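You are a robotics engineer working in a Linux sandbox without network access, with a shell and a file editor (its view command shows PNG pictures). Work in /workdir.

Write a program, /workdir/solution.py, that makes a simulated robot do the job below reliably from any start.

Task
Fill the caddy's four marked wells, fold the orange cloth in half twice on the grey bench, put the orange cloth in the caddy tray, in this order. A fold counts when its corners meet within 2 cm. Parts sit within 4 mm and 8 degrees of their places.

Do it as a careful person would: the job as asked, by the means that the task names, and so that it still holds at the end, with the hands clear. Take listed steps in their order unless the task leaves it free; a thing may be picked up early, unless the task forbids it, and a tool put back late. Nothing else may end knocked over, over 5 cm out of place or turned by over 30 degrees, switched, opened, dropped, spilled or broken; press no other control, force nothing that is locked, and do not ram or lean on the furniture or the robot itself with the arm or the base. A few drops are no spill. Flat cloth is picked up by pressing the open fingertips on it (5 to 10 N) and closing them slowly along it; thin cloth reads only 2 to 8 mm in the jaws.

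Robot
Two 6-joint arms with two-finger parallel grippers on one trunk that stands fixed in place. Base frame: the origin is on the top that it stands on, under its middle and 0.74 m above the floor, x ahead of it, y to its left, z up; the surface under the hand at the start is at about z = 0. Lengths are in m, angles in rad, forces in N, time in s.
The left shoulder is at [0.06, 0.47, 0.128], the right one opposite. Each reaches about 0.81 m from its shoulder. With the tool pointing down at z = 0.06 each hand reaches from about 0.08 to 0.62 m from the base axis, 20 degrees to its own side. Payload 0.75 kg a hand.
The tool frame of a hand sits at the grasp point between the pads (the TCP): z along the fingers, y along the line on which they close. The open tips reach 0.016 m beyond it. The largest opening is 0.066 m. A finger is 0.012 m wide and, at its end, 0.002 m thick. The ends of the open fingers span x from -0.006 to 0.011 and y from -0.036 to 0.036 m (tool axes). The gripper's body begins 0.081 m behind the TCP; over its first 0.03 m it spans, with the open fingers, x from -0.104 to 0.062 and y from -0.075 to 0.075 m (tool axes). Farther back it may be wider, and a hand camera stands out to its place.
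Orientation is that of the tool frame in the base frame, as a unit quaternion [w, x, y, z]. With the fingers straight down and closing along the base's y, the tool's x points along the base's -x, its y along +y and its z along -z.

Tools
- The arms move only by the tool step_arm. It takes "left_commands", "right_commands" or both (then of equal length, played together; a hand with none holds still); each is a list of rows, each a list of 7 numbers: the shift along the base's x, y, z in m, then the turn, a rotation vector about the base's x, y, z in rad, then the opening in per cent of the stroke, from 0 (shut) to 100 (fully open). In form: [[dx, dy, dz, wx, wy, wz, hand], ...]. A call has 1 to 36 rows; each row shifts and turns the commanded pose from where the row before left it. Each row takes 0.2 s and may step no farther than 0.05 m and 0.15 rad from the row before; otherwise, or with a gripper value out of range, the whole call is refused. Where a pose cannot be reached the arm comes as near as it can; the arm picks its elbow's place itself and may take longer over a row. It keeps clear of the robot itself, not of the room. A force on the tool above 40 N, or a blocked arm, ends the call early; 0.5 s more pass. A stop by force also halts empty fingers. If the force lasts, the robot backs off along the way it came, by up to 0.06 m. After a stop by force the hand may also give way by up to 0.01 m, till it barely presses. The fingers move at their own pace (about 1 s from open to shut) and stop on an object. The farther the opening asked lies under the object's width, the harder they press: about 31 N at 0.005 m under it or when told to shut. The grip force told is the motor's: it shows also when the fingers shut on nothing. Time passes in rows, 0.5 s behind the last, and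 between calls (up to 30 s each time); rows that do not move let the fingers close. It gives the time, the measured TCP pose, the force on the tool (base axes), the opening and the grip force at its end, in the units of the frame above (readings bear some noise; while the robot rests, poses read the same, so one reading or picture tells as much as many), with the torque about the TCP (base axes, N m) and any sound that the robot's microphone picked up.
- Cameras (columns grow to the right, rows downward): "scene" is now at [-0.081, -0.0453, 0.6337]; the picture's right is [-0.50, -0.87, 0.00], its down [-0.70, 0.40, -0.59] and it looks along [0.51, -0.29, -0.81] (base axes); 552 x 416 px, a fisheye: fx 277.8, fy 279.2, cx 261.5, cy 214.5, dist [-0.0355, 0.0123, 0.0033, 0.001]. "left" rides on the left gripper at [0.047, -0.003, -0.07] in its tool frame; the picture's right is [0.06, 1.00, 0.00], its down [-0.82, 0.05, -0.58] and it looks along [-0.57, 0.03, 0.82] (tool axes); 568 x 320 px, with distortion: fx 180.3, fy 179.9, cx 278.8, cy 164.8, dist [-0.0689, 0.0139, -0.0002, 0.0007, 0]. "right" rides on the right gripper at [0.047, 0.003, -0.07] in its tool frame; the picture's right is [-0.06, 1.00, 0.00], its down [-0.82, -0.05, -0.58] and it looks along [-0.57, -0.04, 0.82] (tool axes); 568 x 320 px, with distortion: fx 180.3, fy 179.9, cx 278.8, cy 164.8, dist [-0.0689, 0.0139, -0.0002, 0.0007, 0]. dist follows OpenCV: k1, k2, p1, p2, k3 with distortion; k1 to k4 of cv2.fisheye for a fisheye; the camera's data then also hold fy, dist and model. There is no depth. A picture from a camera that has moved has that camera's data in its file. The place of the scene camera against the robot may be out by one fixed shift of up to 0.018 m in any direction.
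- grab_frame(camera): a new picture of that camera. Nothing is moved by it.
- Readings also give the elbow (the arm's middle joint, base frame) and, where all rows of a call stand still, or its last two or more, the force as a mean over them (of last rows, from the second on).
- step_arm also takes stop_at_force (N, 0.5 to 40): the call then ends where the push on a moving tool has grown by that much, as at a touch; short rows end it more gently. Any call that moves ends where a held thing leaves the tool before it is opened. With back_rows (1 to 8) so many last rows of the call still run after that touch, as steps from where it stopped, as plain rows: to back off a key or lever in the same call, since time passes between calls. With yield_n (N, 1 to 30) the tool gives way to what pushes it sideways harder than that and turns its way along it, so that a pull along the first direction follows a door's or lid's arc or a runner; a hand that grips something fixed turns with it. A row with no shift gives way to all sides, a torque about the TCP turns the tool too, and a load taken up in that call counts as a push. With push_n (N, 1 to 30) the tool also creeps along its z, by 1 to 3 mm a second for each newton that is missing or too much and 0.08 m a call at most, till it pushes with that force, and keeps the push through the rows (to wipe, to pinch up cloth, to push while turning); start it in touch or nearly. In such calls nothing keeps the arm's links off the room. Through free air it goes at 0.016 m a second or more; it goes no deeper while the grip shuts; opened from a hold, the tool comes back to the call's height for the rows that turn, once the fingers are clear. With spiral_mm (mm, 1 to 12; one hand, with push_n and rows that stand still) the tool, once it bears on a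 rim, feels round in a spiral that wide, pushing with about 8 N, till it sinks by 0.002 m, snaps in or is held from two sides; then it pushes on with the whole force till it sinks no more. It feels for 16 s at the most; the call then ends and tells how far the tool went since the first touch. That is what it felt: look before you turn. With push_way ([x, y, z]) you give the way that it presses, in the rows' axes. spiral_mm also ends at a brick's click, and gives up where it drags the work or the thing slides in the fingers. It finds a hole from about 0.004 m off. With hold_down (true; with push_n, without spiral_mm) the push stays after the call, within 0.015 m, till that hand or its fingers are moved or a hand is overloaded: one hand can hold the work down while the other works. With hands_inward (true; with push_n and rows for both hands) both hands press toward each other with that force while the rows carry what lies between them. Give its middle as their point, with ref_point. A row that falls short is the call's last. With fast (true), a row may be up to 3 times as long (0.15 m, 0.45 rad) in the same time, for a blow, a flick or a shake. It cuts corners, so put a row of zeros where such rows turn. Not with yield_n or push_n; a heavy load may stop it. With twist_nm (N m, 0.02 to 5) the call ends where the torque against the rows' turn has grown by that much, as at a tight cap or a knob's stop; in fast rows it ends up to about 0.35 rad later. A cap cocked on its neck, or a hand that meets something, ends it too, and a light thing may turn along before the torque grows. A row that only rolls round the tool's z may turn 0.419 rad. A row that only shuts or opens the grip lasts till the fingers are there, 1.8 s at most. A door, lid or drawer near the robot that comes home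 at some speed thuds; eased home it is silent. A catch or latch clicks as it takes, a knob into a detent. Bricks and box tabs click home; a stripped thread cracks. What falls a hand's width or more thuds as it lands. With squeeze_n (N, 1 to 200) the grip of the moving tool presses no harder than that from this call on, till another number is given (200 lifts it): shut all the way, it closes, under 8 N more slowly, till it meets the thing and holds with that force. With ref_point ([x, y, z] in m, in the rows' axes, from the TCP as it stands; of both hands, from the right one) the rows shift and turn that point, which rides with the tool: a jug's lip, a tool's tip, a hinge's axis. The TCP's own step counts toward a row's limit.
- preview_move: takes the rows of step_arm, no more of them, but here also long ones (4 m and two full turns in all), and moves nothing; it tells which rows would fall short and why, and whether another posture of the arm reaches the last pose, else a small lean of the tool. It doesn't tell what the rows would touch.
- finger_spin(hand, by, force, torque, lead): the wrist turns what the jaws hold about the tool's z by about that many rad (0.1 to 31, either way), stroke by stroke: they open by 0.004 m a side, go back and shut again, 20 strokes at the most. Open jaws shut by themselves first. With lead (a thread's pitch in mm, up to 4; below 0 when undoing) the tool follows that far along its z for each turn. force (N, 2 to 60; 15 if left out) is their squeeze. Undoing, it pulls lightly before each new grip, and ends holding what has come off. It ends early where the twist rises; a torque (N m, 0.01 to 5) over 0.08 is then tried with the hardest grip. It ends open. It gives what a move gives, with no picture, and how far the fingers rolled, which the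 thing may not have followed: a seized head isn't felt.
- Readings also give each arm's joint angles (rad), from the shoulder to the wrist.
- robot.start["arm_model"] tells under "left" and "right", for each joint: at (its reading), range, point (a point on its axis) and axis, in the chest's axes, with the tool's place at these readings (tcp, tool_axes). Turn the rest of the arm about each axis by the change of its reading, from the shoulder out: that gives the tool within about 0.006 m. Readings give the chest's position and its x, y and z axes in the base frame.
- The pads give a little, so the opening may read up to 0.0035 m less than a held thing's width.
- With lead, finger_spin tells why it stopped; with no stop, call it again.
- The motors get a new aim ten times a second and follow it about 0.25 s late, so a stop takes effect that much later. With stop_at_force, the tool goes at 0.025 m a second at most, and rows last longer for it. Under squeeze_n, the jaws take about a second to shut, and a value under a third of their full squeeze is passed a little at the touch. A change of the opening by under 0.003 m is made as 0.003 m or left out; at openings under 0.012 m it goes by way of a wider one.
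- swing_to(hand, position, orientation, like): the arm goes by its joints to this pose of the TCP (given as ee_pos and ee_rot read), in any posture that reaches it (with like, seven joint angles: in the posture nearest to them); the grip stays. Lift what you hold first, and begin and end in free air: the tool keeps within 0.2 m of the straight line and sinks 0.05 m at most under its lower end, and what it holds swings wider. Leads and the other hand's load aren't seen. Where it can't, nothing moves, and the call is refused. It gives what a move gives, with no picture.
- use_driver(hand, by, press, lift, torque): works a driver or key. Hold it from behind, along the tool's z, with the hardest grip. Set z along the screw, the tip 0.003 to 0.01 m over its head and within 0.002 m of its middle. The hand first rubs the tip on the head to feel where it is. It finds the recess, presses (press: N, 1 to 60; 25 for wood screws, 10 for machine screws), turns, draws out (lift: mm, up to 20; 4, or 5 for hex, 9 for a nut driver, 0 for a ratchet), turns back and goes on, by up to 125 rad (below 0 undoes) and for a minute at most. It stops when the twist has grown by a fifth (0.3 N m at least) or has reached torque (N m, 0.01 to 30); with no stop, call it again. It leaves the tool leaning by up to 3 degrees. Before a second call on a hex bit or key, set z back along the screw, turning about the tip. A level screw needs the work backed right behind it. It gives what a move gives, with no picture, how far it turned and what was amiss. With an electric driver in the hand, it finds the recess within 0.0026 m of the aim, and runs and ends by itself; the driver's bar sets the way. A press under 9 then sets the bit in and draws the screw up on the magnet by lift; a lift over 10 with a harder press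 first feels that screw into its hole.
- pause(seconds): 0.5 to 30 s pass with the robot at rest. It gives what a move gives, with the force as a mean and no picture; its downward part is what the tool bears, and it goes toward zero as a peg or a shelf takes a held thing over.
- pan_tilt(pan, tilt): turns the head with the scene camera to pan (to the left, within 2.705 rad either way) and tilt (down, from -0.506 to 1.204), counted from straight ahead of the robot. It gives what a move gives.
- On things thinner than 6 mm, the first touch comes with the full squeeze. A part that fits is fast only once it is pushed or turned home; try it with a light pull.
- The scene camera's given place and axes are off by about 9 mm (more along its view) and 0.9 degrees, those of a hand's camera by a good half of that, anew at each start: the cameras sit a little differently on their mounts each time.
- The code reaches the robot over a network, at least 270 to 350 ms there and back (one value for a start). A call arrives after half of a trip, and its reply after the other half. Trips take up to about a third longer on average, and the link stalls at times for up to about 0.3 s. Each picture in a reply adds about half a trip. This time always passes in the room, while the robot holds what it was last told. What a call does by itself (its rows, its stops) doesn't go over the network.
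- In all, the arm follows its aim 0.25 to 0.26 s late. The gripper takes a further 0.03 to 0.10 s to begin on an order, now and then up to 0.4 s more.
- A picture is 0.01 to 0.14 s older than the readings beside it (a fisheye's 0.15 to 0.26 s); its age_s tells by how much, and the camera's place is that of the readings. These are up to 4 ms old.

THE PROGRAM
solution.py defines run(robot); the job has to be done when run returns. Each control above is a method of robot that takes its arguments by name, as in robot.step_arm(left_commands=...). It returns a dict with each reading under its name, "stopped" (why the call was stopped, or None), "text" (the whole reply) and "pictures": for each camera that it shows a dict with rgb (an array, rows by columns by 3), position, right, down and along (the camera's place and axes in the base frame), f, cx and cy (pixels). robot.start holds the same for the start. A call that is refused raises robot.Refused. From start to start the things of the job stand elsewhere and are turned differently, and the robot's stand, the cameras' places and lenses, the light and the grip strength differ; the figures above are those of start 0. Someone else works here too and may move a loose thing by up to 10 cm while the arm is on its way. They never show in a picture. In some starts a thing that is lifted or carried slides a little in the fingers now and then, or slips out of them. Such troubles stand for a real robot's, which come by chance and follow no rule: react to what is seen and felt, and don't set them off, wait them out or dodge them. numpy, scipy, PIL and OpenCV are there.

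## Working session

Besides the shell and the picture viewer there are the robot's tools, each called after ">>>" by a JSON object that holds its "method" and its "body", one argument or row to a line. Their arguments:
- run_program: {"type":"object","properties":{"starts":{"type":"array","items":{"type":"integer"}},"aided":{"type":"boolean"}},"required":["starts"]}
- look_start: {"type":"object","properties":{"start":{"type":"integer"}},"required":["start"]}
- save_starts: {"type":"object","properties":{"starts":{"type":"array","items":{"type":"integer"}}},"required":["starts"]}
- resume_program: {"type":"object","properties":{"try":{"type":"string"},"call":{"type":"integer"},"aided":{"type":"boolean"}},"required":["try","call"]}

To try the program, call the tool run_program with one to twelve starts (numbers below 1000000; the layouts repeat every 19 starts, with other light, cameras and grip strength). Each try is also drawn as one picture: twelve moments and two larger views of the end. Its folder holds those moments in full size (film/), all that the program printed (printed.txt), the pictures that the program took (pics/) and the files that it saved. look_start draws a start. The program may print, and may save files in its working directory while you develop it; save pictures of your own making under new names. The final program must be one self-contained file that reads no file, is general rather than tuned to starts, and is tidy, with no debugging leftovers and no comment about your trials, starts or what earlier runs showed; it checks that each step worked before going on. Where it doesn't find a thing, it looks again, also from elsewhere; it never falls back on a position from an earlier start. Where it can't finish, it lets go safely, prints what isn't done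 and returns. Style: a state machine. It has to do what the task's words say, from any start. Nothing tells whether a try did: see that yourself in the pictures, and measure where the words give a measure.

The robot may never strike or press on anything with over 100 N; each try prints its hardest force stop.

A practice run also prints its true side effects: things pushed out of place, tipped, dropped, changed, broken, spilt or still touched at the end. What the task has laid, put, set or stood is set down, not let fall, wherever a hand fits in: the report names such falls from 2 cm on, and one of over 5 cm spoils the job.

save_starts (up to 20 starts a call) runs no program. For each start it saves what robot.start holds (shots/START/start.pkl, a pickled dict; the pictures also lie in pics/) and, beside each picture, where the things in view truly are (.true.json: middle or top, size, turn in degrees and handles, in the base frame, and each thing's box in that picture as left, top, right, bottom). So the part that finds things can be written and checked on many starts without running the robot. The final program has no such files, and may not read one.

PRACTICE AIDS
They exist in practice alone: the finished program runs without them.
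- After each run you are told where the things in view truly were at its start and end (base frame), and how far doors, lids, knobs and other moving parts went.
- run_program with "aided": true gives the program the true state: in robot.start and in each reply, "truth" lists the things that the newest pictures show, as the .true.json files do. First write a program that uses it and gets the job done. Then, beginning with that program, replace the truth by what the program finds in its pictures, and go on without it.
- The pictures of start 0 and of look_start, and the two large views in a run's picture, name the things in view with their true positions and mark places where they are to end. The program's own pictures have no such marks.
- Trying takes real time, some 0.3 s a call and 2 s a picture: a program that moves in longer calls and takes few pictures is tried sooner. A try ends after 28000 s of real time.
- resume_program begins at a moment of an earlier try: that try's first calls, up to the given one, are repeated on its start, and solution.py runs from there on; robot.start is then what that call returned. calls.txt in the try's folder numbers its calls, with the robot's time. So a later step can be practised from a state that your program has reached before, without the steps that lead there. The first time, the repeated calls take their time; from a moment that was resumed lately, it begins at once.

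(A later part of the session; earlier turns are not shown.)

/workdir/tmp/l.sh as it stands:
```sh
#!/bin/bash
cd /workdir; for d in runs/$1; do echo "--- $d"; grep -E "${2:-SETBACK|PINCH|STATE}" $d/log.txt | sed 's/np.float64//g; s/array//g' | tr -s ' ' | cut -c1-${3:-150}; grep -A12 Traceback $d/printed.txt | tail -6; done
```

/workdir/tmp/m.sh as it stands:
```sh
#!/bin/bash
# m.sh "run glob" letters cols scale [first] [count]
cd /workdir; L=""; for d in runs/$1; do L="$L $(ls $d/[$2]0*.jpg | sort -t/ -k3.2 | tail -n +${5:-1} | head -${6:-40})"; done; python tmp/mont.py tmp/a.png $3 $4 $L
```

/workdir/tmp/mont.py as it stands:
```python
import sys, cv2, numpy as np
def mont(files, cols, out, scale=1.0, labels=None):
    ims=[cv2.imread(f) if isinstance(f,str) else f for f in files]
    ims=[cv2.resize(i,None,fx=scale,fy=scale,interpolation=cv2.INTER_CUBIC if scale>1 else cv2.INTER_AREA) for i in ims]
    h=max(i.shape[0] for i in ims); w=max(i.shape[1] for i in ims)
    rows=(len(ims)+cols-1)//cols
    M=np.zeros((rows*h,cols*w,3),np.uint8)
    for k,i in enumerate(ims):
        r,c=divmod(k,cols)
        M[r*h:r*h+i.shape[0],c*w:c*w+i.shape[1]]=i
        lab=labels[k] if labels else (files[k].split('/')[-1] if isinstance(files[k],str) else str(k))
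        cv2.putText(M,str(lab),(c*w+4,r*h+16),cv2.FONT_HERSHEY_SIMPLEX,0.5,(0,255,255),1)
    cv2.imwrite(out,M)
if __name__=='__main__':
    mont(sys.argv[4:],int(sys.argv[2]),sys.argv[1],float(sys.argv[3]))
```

```bash
cd /workdir; tmp/l.sh '026_start5' "PINCH| T | R |STOP|corner" 200; tmp/m.sh 026_start5 w 4 0.8
```

```text
--- runs/026_start5
#10 corner left 0.85 0.92 [0.2469 0.3491 0. ] off [-3. 0. 0.] vis -2.0 used -1.9 true (0, ([ 3, 0, 10]))
#11 corner right 0.79 0.71 [0.1053 0.115 0. ] off [ 0. -3. 0.] vis 1.7 used 1.7 true (1, ([0, 3, 4]))
#17 R touch left [ 1. -1. 2.]
#17 R touch right [1. 2. 8.]
#20 R closed left near in 25 far in 18 0.0029 3.6 [ 2. -2. 2.]
#20 R closed right near in 20 far in 30 0.0023 32.9 [-2. 3. 7.]
#21 R lifted tipz 23 left near [-110 148 5] far [110 119 21] right near [-101 129 4] far [106 146 6] 0.037
#22 R hang tipz 153 left near [ 3 154 51] far [ 29 117 45] right near [ -5 121 37] far [ -2 145 37] 0.165
#25 R brush tipz 114 left near [-15 150 15] far [ 47 110 15] right near [-11 125 10] far [ 15 153 11] 0.126
#26 R down tipz 15 left near [ 86 157 4] far [118 120 20] right near [105 120 1] far [111 145 3] 0.033
#29 R open tipz 14 left near [ 86 157 4] far [121 122 20] right near [107 118 1] far [113 141 8] 0.025
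#30 STOP stopped in row 3 (right hand): the arm was blocked (forearm on the robot's body); the commanded pose is now the measured one
    ~~~~~~~~~~~~~~~~~~~^^
  File "solution.py", line 1788, in trial
    arms.shift({h: 0.025 * UP - 0.03 * f for h in HANDS}, 0.015); arms.shift({h: 0.06 * UP + 0.06 * f for h in HANDS}, 0.03); rep("FREE"); T("free")
    ~~~~~~~~~~^^^^^^^^^^^^^^^^^^^^^^^^^^^^^^^^^^^^^^^^^^^^^^^^^^
  File "solution.py", line 642, in shift
    self.move({hand: [(self.aim[hand][0] + by, self.aim[hand][1])] for hand, by in shifts.items()},
```

View /workdir/tmp/a.png

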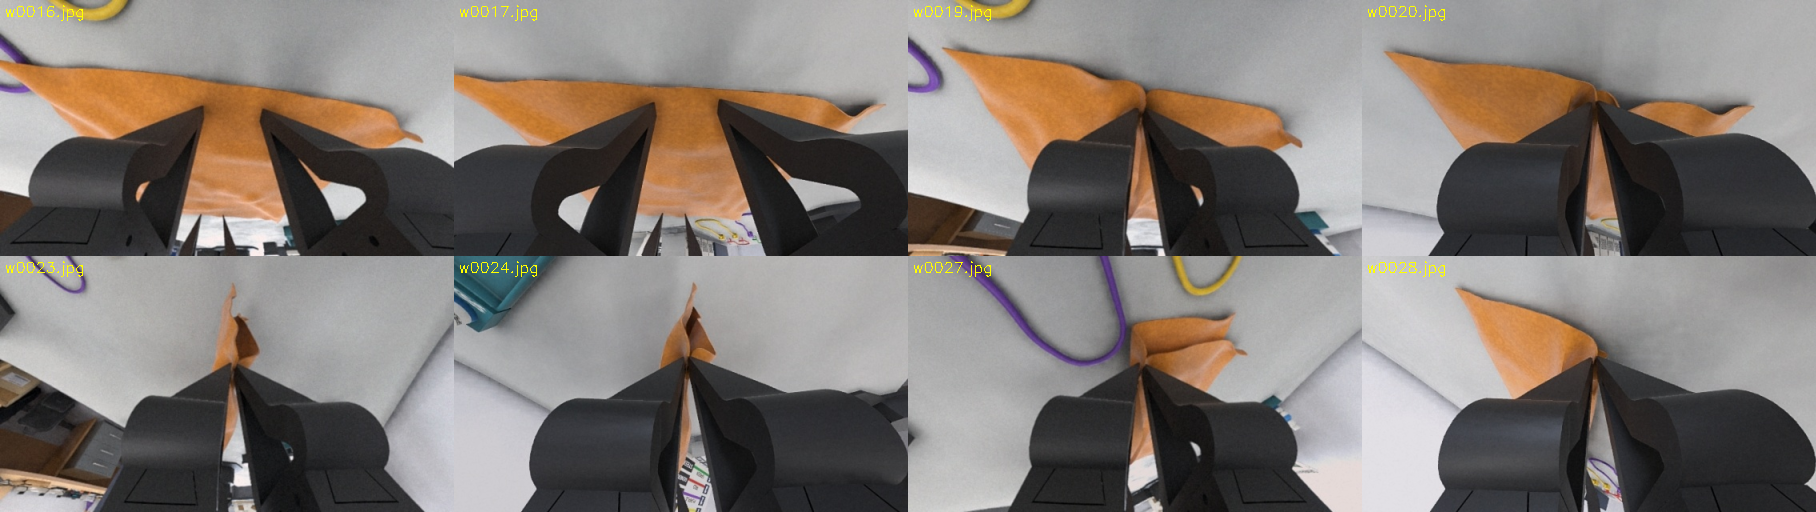

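```bash
cd /workdir; ls; ls dev; wc -l dev/*.py; cat dev/build.sh; cat tmp/rel.sh
```

```text
dev
dev_021
pics
runs
shots
solution.py
start0
tmp
build.sh
e1.py
e2.py
lib0.py
p1_base.py
p2_vision.py
p3_arms.py
p4_parts.py
p5_cloth.py
p7_dbg.py
p8_job.py
p9_fold.py
x_cr.py
x_drop.py
x_fold.py
x_pinch.py
x_rel.py
x_res.py
    28 dev/e1.py
    33 dev/e2.py
   116 dev/lib0.py
   225 dev/p1_base.py
   338 dev/p2_vision.py
   205 dev/p3_arms.py
    68 dev/p4_parts.py
   125 dev/p5_cloth.py
    46 dev/p7_dbg.py
   421 dev/p8_job.py
   313 dev/p9_fold.py
    42 dev/x_cr.py
    15 dev/x_drop.py
   223 dev/x_fold.py
    63 dev/x_pinch.py
    56 dev/x_rel.py
     6 dev/x_res.py
  2323 total
#!/bin/bash
# build.sh [final]
cd /workdir
if [ "$1" = final ]; then for f in dev/p[1-9]_*.py; do case $f in *dbg*) continue;; esac; grep -v '  #D$' $f; [ $f != dev/p8_job.py ] && echo; done > solution.py
else for f in dev/p[1-9]_*.py $1; do cat $f; echo; done > solution.py; fi
python -c "import solution" && wc -l solution.py
#!/bin/bash
cd /workdir; (cat dev/${2:-x_rel.py}; echo "V = $1") > tmp/x_v.py; dev/build.sh tmp/x_v.py; date
```

```bash
cd /workdir; cat dev/p1_base.py dev/p3_arms.py
```

```text
"""Fill the caddy's wells, fold the cloth twice and lay it in the caddy's tray."""
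from collections import Counter, namedtuple
from itertools import combinations, permutations, product

import cv2
import numpy as np
from scipy.ndimage import gaussian_filter1d, maximum_filter1d
from scipy.spatial.transform import Rotation

# ---------------------------------------------------------------- geometry

UP = np.array([0.0, 0.0, 1.0])
HANDS = ("left", "right")
SHOULDER = {"left": np.array([0.06, 0.47, 0.128]), "right": np.array([0.06, -0.47, 0.128])}
UPPER_ARM, FOREARM, WRIST_TO_TCP = 0.3059, 0.3, 0.2
SLACK = np.array([0.015, 0.045, 0.03, 0.012, 0.018, 0.016])     # more than friction lets each joint trail by
STROKE = 0.066
TIP = np.array([0.003, 0.0, 0.016])         # middle of the fingertips, tool axes
WALL_X, TALL = 0.72, 0.5
POLE = np.array([[0.0, 0.0, 0.045, TALL]])  # the head's pole as an obstacle: x, y, radius, top


def first(pair):
    return pair[0]


def unit(v):
    return v / (np.linalg.norm(v, axis=-1, keepdims=True) + 1e-12)


def wrap(angle):
    return (angle + np.pi) % (2 * np.pi) - np.pi


def level(v, z=0.0):
    """The same place on the bench, at height z."""
    return np.array([v[0], v[1], z])


def way(angle):
    return np.array([np.cos(angle), np.sin(angle), 0.0])


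def bearing(v):
    return np.arctan2(v[1], v[0])


def turn(rotvec):
    return Rotation.from_rotvec(rotvec).as_matrix()


def turn_between(start, end):
    return Rotation.from_matrix(end @ start.T).as_rotvec()


def tool_axes(yaw, lean=0.0, toward=None):
    """Fingers down, the camera facing along yaw, then the fingers leant toward a bearing."""
    toward = yaw if toward is None else toward
    return turn(lean * way(toward - np.pi / 2)) @ turn(yaw * UP) @ np.diag([-1.0, 1.0, -1.0])


def other_hand(hand):
    return HANDS[1 - HANDS.index(hand)]


def outward(hand, point):
    return bearing(point - SHOULDER[hand])


def reachable(hand, point, axes, span=0.585):
    """Whether the arm holds this pose elbow-up, clear of its joint limits and of a straight wrist."""
    wrist = point - WRIST_TO_TCP * axes[:, 2] - SHOULDER[hand]
    reach = np.linalg.norm(wrist)
    if not 0.17 < reach < span:
        return False
    slope = np.arctan2(np.hypot(wrist[0], wrist[1]), wrist[2])
    fore = slope + np.arccos((FOREARM ** 2 + reach ** 2 - UPPER_ARM ** 2) / (2 * FOREARM * reach))
    m = (turn(bearing(wrist) * UP) @ turn([0, fore, 0])).T @ axes
    roll, pitch, spin = np.arctan2(m[1, 2], m[0, 2]), np.arccos(m[2, 2]), np.arctan2(m[2, 1], -m[2, 0])
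    return abs(bearing(wrist)) < 2.2 and abs(roll) < 1.5 and 0.25 < pitch < 2.1 and abs(spin) < 2.85


def within_reach(hand, point, axes):
    """The pose, with the fingers leant outward as far as the arm needs to get to the point."""
    out = point - SHOULDER[hand]
    for _ in range(30):
        if np.linalg.norm(out - WRIST_TO_TCP * axes[:, 2]) > 0.592:
            axes = turn(0.04 * np.cross(axes[:, 2], unit(out))) @ axes
    return point, axes


# ---------------------------------------------------------------- pictures

# hue range in degrees, least saturation, range of brightness (the bench has 1)
COLOURS = {
    "teal": (178, 201, 0.25, 0.0, 1.2),
    "blue": (203, 222, 0.30, 0.3, 1.6),
    "green": (115, 155, 0.30, 0.25, 1.4),
    "red": (-10, 13, 0.35, 0.3, 1.5),
    "brown": (12, 40, 0.22, 0.15, 0.66),
    "orange": (16, 38, 0.30, 0.15, 2.0),
}


class View:
    """One picture with its camera model; the colours are balanced so that the bench is white."""

    def __init__(self, shot):
        self.origin = np.array(shot["position"], float)
        self.axes = np.array([shot["right"], shot["down"], shot["along"]], float)
        self.focal = np.array([shot["f"], shot["fy"]])
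        self.centre = np.array([shot["cx"], shot["cy"]])
        self.dist = np.array(shot["dist"], float)
        self.fisheye = shot["model"] == "fisheye"
        rgb = np.asarray(shot["rgb"], np.float32)
        self.height, self.width = rgb.shape[:2]
        some = rgb[::3, ::3].reshape(-1, 3)
        top = some.max(1)
        grey = some[(top > 90) & (top < 250) & (some.min(1) > 0.68 * top)]
        self.rgb = rgb / (np.median(grey, 0) if len(grey) > 50 else np.float32(170))
        self.hue, self.sat, self.val = cv2.split(
            cv2.cvtColor(cv2.GaussianBlur(self.rgb, (0, 0), 0.8), cv2.COLOR_RGB2HSV))
        self.free = np.ones((self.height, self.width), bool)        # pixels that nothing known covers

    def mask(self, colour, strict=1.0):
        if colour == "white":
            return (self.sat < 0.2) & (self.val > 0.55)
        if colour == "black":
            return (self.sat < 0.3) & (self.val < 0.5)
        low, high, sat, dark, bright = COLOURS[colour]
        tinted = ((self.hue - low) % 360 < high - low) & (self.sat > strict * sat)
        return tinted & (self.val > dark) & (self.val < bright)

    def project(self, points):
        local = (np.asarray(points) - self.origin) @ self.axes.T
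        xy = local[..., :2] / np.maximum(local[..., 2:], 1e-3)
        r2 = (xy ** 2).sum(-1, keepdims=True)
        k = self.dist
        if self.fisheye:
            r = np.sqrt(r2) + 1e-9
            t = np.arctan(r)
            xy = xy * t * np.polyval([*k[::-1], 1.0], t * t) / r
        else:
            r2 = np.minimum(r2, 6.0)
            skew = 2 * xy * (xy @ k[[3, 2]])[..., None] + r2 * k[[3, 2]]
            xy = xy * (1 + r2 * (k[0] + r2 * (k[1] + r2 * k[4]))) + skew
        return xy * self.focal + self.centre

    def rays(self, pixels):
        pixels = np.asarray(pixels, float).reshape(-1, 1, 2)
        matrix = np.diag([*self.focal, 1.0])
        matrix[:2, 2] = self.centre
        undo = cv2.fisheye.undistortPoints if self.fisheye else cv2.undistortPoints
        xy = undo(pixels, matrix, self.dist).reshape(-1, 2)
        return unit(np.c_[xy, np.ones(len(xy))] @ self.axes)

    def on_plane(self, pixels, z=0.0):
        rays = self.rays(pixels)
        return self.origin + rays * ((z - self.origin[2]) / np.minimum(rays[:, 2:], -0.05))

    def inside(self, pixels, margin=2):
        return ((pixels >= margin) & (pixels < np.array([self.width, self.height]) - 1 - margin)).all(-1)

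    def sample(self, image, pixels):
        """Values of an image at a two-dimensional array of pixel positions; 0 beyond the picture."""
        pixels = np.asarray(pixels, np.float32)
        return cv2.remap(image.astype(np.float32), pixels[..., 0], pixels[..., 1], cv2.INTER_LINEAR)

    def holds(self, mask, pixels):
        return self.sample(mask, pixels[None])[0] > 0.5

    def snap(self, signal, pixels, normals, reach):
        """Moves each pixel along its normal to where the signal falls most steeply; also gives that fall."""
        steps = np.arange(-reach - 1.0, reach + 1.25, 0.5)
        along = normals[:, ::-1] * [1, -1]
        lines = pixels[:, None] + steps[:, None] * normals[:, None]
        profile = sum(self.sample(signal, lines + side * along[:, None]) for side in (-1, 0, 1)) / 3
        fall = profile[:, :-3] - profile[:, 3:]
        fall = np.linalg.norm(fall, axis=-1) if fall.ndim == 3 else fall
        middle = steps[:-3] + 0.75
        best = (fall * (1 - 0.4 * (middle / reach) ** 2))[:, 1:-1].argmax(1) + 1
        before, peak, after = (fall[np.arange(len(best)), best + i] for i in (-1, 0, 1))
        shift = np.clip(0.5 * (after - before) / np.maximum(2 * peak - before - after, 1e-6), -1, 1)
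        return pixels + (middle[best] + 0.5 * shift)[:, None] * normals, peak

    def normals(self, points, tangents, away):
        """Picture normals of edges through points, on the side to which away points."""
        pixels = self.project(points)
        normals = unit(self.project(points + 1e-3 * tangents) - pixels)[:, ::-1] * [1, -1]
        side = ((self.project(points + 1e-3 * away) - pixels) * normals).sum(1, keepdims=True)
        return pixels, normals * np.where(side < 0, -1, 1)


class Plan:
    """A square grid over a level plane, onto which pictures are laid out as seen from above."""

    def __init__(self, middle, half, cell, z=0.0):
        self.cell, self.size = cell, 2 * int(half / cell) + 1
        self.corner = np.array(middle[:2]) - cell * (self.size // 2)
        grid = np.stack(np.meshgrid(*[np.arange(self.size)] * 2), -1)
        self.points = np.dstack([self.place(grid), np.full(grid.shape[:2], z)])

    def place(self, cells):
        return self.corner + np.asarray(cells) * self.cell

    def cells(self, points):
        return (np.asarray(points)[..., :2] - self.corner) / self.cell

    def lay(self, view, image):
        return view.sample(image, view.project(self.points))

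    def fill(self, polygon):
        image = np.zeros((self.size, self.size), np.uint8)
        return cv2.fillPoly(image, [np.int32(np.round(16 * self.cells(polygon)))], 1, shift=4)


def hull(points):
    return cv2.convexHull(np.float32(points)[:, :2].copy())[:, 0].astype(float)


def ring(count, start=0.0, end=2 * np.pi):
    angles = start + (np.arange(count) + 0.5) * (end - start) / count
    return np.c_[np.cos(angles), np.sin(angles), np.zeros(count)]


# ---------------------------------------------------------------- the robot

class Setback(Exception):
    """A step did not go as planned."""


class Arms:
    """Moves the soft arms to absolute poses, closing the loop on their readings, and takes pictures."""

    def __init__(self, robot):
        self.robot, self.reply = robot, robot.start
        self.pose, self.opening, self.mount, self.offsets = {}, {}, {}, {}
        self.take(robot.start)
        self.aim = dict(self.pose)
        for hand in HANDS:
            tcp, axes = self.pose[hand]
            view = View(robot.start["pictures"][hand])
            self.opening[hand] = STROKE if self.gap(hand) > 0.05 else 0.0
            self.mount[hand] = ((view.origin - tcp) @ axes, view.axes @ axes)
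            self.offsets[hand] = [finger_offset(view, tcp, axes, self.gap(hand))]

    def take(self, reply):
        self.reply = reply
        for hand in HANDS:
            w, x, y, z = reply[hand + "_ee_rot"]
            self.pose[hand] = (np.array(reply[hand + "_ee_pos"], float), Rotation.from_quat([x, y, z, w]).as_matrix())

    def gap(self, hand):
        return self.reply[hand + "_finger_gap"]

    def squeeze(self, hand):
        return self.reply[hand + "_finger_force"]

    def point(self, hand, local):
        tcp, axes = self.pose[hand]
        return tcp + axes @ local

    def play(self, rows, **options):
        """Plays rows of (shift, turn, opening in m); a stop that was not asked for is a setback."""
        for begin in range(0, len(next(iter(rows.values()))), 36):
            commands = {hand + "_commands": [[*map(float, row[:6]), float(np.clip(100 * row[6] / STROKE, 0, 100))]
                                             for row in rows[hand][begin:begin + 36]] for hand in rows}
            self.take(self.robot.step_arm(**commands, **options))
            if self.reply["stopped"]:
                log("STOP", self.reply["stopped"])  #D
                self.aim.update({hand: self.pose[hand] for hand in rows})
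                if "spiral_mm" in options:
                    return
                raise Setback(self.reply["stopped"])

    def move(self, paths, step=0.04, trust=0.5, rest=0, **options):
        """Runs each hand through its list of poses. The share trust of the present lag is taken to last."""
        rows = {hand: [] for hand in paths}
        for hand in paths:
            (aim, axes), (tcp, read) = self.aim[hand], self.pose[hand]
            self.aim[hand] = (aim + trust * (tcp - aim), turn(trust * turn_between(axes, read)) @ axes)
        for goals in zip(*paths.values()):
            goals = [within_reach(hand, *goal) for hand, goal in zip(paths, goals)]
            legs = {hand: np.r_[goal - self.aim[hand][0], turn_between(self.aim[hand][1], axes)]
                    for hand, (goal, axes) in zip(paths, goals)}
            count = 1 + int(max(max(np.linalg.norm(leg[:3]) / step, np.linalg.norm(leg[3:]) / 0.14)
                                for leg in legs.values()))
            for hand, goal in zip(paths, goals):
                rows[hand] += [np.r_[legs[hand] / count, self.opening[hand]]] * count
                self.aim[hand] = goal
        for hand in paths:
            rows[hand] += [np.r_[np.zeros(6), self.opening[hand]]] * rest
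        self.play(rows, **options)
        for hand in paths: log("   move", hand, self.aim[hand][0], "lag", (1000 * (self.pose[hand][0] - self.aim[hand][0])).round(1), np.degrees(turn_between(self.aim[hand][1], self.pose[hand][1])).round(1), "F", self.reply[hand + "_wrist_force"], self.gap(hand), self.squeeze(hand))  #D
        if any(np.linalg.norm(self.aim[hand][0] - self.pose[hand][0]) > 0.05 for hand in paths):
            log(self.reply["text"])  #D
            self.aim.update({hand: self.pose[hand] for hand in paths})
            raise Setback("the arm fell short of its aim")

    def shift(self, shifts, step=0.04, **options):
        """Shifts the command of each hand by so much, whatever its lag."""
        self.move({hand: [(self.aim[hand][0] + by, self.aim[hand][1])] for hand, by in shifts.items()},
                  step=step, trust=0.0, **options)

    def jacobian(self, hand):
        """The shift and turn of the tool (rows) for a turn of each joint (columns)."""
        (tcp, axes), elbow = self.pose[hand], np.array(self.reply[hand + "_elbow"])
        wrist = tcp - WRIST_TO_TCP * axes[:, 2]
        fore, across = unit(wrist - elbow), way(outward(hand, wrist) + np.pi / 2)
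        joints = ((UP, SHOULDER[hand]), (across, SHOULDER[hand]), (across, elbow),
                  (fore, wrist), (unit(np.cross(fore, axes[:, 2])), wrist), (axes[:, 2], wrist))
        return np.array([np.r_[np.cross(axis, tcp - point), axis] for axis, point in joints]).T

    def run_up(self, hand, by):
        """Poses to the command shifted by so much, with each joint arriving the way it turns when the tool sinks."""
        jacobian, (aim, axes) = self.jacobian(hand), self.aim[hand]
        sides = np.sign(np.linalg.lstsq(jacobian, np.r_[-UP, 0, 0, 0], rcond=None)[0] + [0.2, 9, 0, 0.1, 0, 0.1])
        back = -jacobian @ (sides * SLACK)
        return [(aim + by + back[:3], turn(back[3:]) @ axes)] * 2 + [(aim + by, axes)]

    def settle(self, goals, local, tolerance, tries=3, run_up=False):
        """Nudges the hands until the point local (tool axes) of each reads at its goal.

        A run-up takes the play out of the joints, so that the hand can go on straight down from there."""
        for attempt in range(tries):
            misses = {hand: goal - self.point(hand, local) for hand, goal in goals.items()}
            log("   settle", [(1000 * m).round(1) for m in misses.values()])  #D
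            if all(np.linalg.norm(miss / tolerance) < 1 for miss in misses.values()) and (attempt or not run_up):
                return
            misses = {hand: miss * min(1, 0.02 / np.linalg.norm(miss)) for hand, miss in misses.items()}
            if run_up:
                self.move({hand: self.run_up(hand, miss) for hand, miss in misses.items()}, 0.014, 0.0)
            else:
                self.shift(misses, 0.008)

    def grip(self, openings, rows=1):
        """Changes the openings over so many rows."""
        self.work_jaws({hand: np.linspace(self.opening[hand], goal, rows + 1)[1:] for hand, goal in openings.items()})

    def work_jaws(self, ramps, **options):
        """Takes the jaws of each hand through a series of openings."""
        self.opening.update({hand: ramp[-1] for hand, ramp in ramps.items()})
        self.play({hand: [np.r_[np.zeros(6), opening] for opening in (*ramp, ramp[-1])]
                   for hand, ramp in ramps.items()}, **options)
        for hand in ramps: log("   grip", hand, self.gap(hand), self.squeeze(hand), self.pose[hand][0], self.reply[hand + "_wrist_force"])  #D

    def touch(self, hands, force):
        """Lets the hands sink until they press down with that force."""
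        for _ in range(12):
            before = {hand: self.pose[hand][0][2] for hand in hands}
            self.press({hand: [self.opening[hand]] * 3 for hand in hands}, force)
            if all(before[hand] - self.pose[hand][0][2] < 0.003 for hand in hands):
                return
        raise Setback("the hand found nothing to rest on")

    def press(self, ramps, force, **options):
        """Works the jaws while the hands keep pressing down."""
        try:
            self.work_jaws(ramps, push_n=force, push_way=[0, 0, -1], **options)
        finally:
            for hand in ramps:
                self.aim[hand] = (self.pose[hand][0] - (0 if self.reply["stopped"] else 0.008) * UP, self.aim[hand][1])

    def look(self, camera):
        """A picture; that of a hand has its mounting error taken out and the fingers marked."""
        view = View(self.robot.grab_frame(camera=camera)["pictures"][camera])
        if camera in HANDS:
            place, facing = self.mount[camera]
            axes = Rotation.from_matrix(view.axes.T @ facing).as_matrix()
            tcp, offsets = view.origin - axes @ place, self.offsets[camera]
            self.pose[camera] = (tcp, axes)
            if len(offsets) < 3 and self.gap(camera) > STROKE - 0.001:
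                offsets.append(finger_offset(view, tcp, axes, self.gap(camera)))
                log("offsets", offsets)  #D
            view.origin = view.origin - axes @ max(offsets, key=lambda offset: offset[1])[0]
            view.free = ~finger_cover(view, tcp, axes, self.gap(camera))
        return view

    def head(self, pan, tilt):
        self.take(self.robot.pan_tilt(pan=pan, tilt=tilt))


# ---------------------------------------------------------------- room for the hands

def hand_points(gap):
    """Points on the outside of a gripper with its camera (tool axes)."""
    sections = [(0.016, -0.002, 0.008, 0.002), (0.002, -0.008, 0.013, 0.007), (-0.012, -0.012, 0.016, 0.011),
                (-0.026, -0.016, 0.019, 0.016), (-0.04, -0.02, 0.023, 0.021), (-0.053, -0.024, 0.03, 0.034),
                (-0.07, -0.024, 0.03, 0.04)]
    fingers = [[x, side * (gap / 2 + y), z] for z, back, front, thick in sections
               for x in (back, front) for y in (0, thick) for side in (-1, 1)]
    body = [[x, y, -0.085] for x in np.linspace(-0.104, 0.062, 8) for y in np.linspace(-0.075, 0.075, 7)
            if x > -0.05 or abs(y) < 0.03]
    camera = [[x, y, z] for x, z in ((0.035, -0.06), (0.05, -0.062), (0.066, -0.08)) for y in (-0.022, 0, 0.022)]
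    return np.array(fingers + body + camera)


def clearance(points, obstacles):
    """Least distance of points from the bench's back wall and from obstacles, rows of (x, y, radius, top)."""
    beside = np.linalg.norm(points[:, None, :2] - obstacles[:, :2], axis=2) - obstacles[:, 2]
    above = points[:, 2:] - obstacles[:, 3]
    apart = np.where((beside > 0) & (above > 0), np.hypot(beside, above), np.maximum(beside, above))
    return min(apart.min(), WALL_X - points[:, 0].max())


def apart(left, right, margin=0.025):
    """Whether the two grippers keep clear of each other in these poses."""
    a, b = (tcp + hand_points(STROKE) @ axes.T for tcp, axes in (left, right))
    return np.linalg.norm(a[:, None] - b, axis=2).min() > margin


def spin_of(hand, pose):
    """How far the hand is turned from having its camera on the shoulder's side."""
    return wrap(bearing(np.cross(pose[1][:, 1], UP)) - outward(hand, pose[0]))


def route(hand, start, goal, points, obstacles, margin=0.025):
    """Poses up, across and down that keep points (tool axes) clear of the obstacles and the wrist within its roll."""
    stops = [start, goal]
    if abs(spin_of(hand, start) - spin_of(hand, goal)) > 2.2:
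        middle = (start[0] + goal[0]) / 2
        stops.insert(1, (middle, tool_axes(outward(hand, middle), 0.3)))
    sweep = np.vstack([a[0] + t * (b[0] - a[0]) + points @ (turn(t * turn_between(a[1], b[1])) @ a[1]).T
                       for a, b in zip(stops, stops[1:]) for t in np.linspace(0, 1, 14)])
    lift = max(0.0, margin - sweep[:, 2].min())
    for obstacle in obstacles[obstacles[:, 3] < TALL]:
        near = np.linalg.norm(sweep[:, :2] - obstacle[:2], axis=1) < obstacle[2] + margin
        lift = max(lift, obstacle[3] + margin - sweep[near, 2].min(initial=1.0))
    return [(point + lift * UP, axes) for point, axes in stops] + [goal]
```

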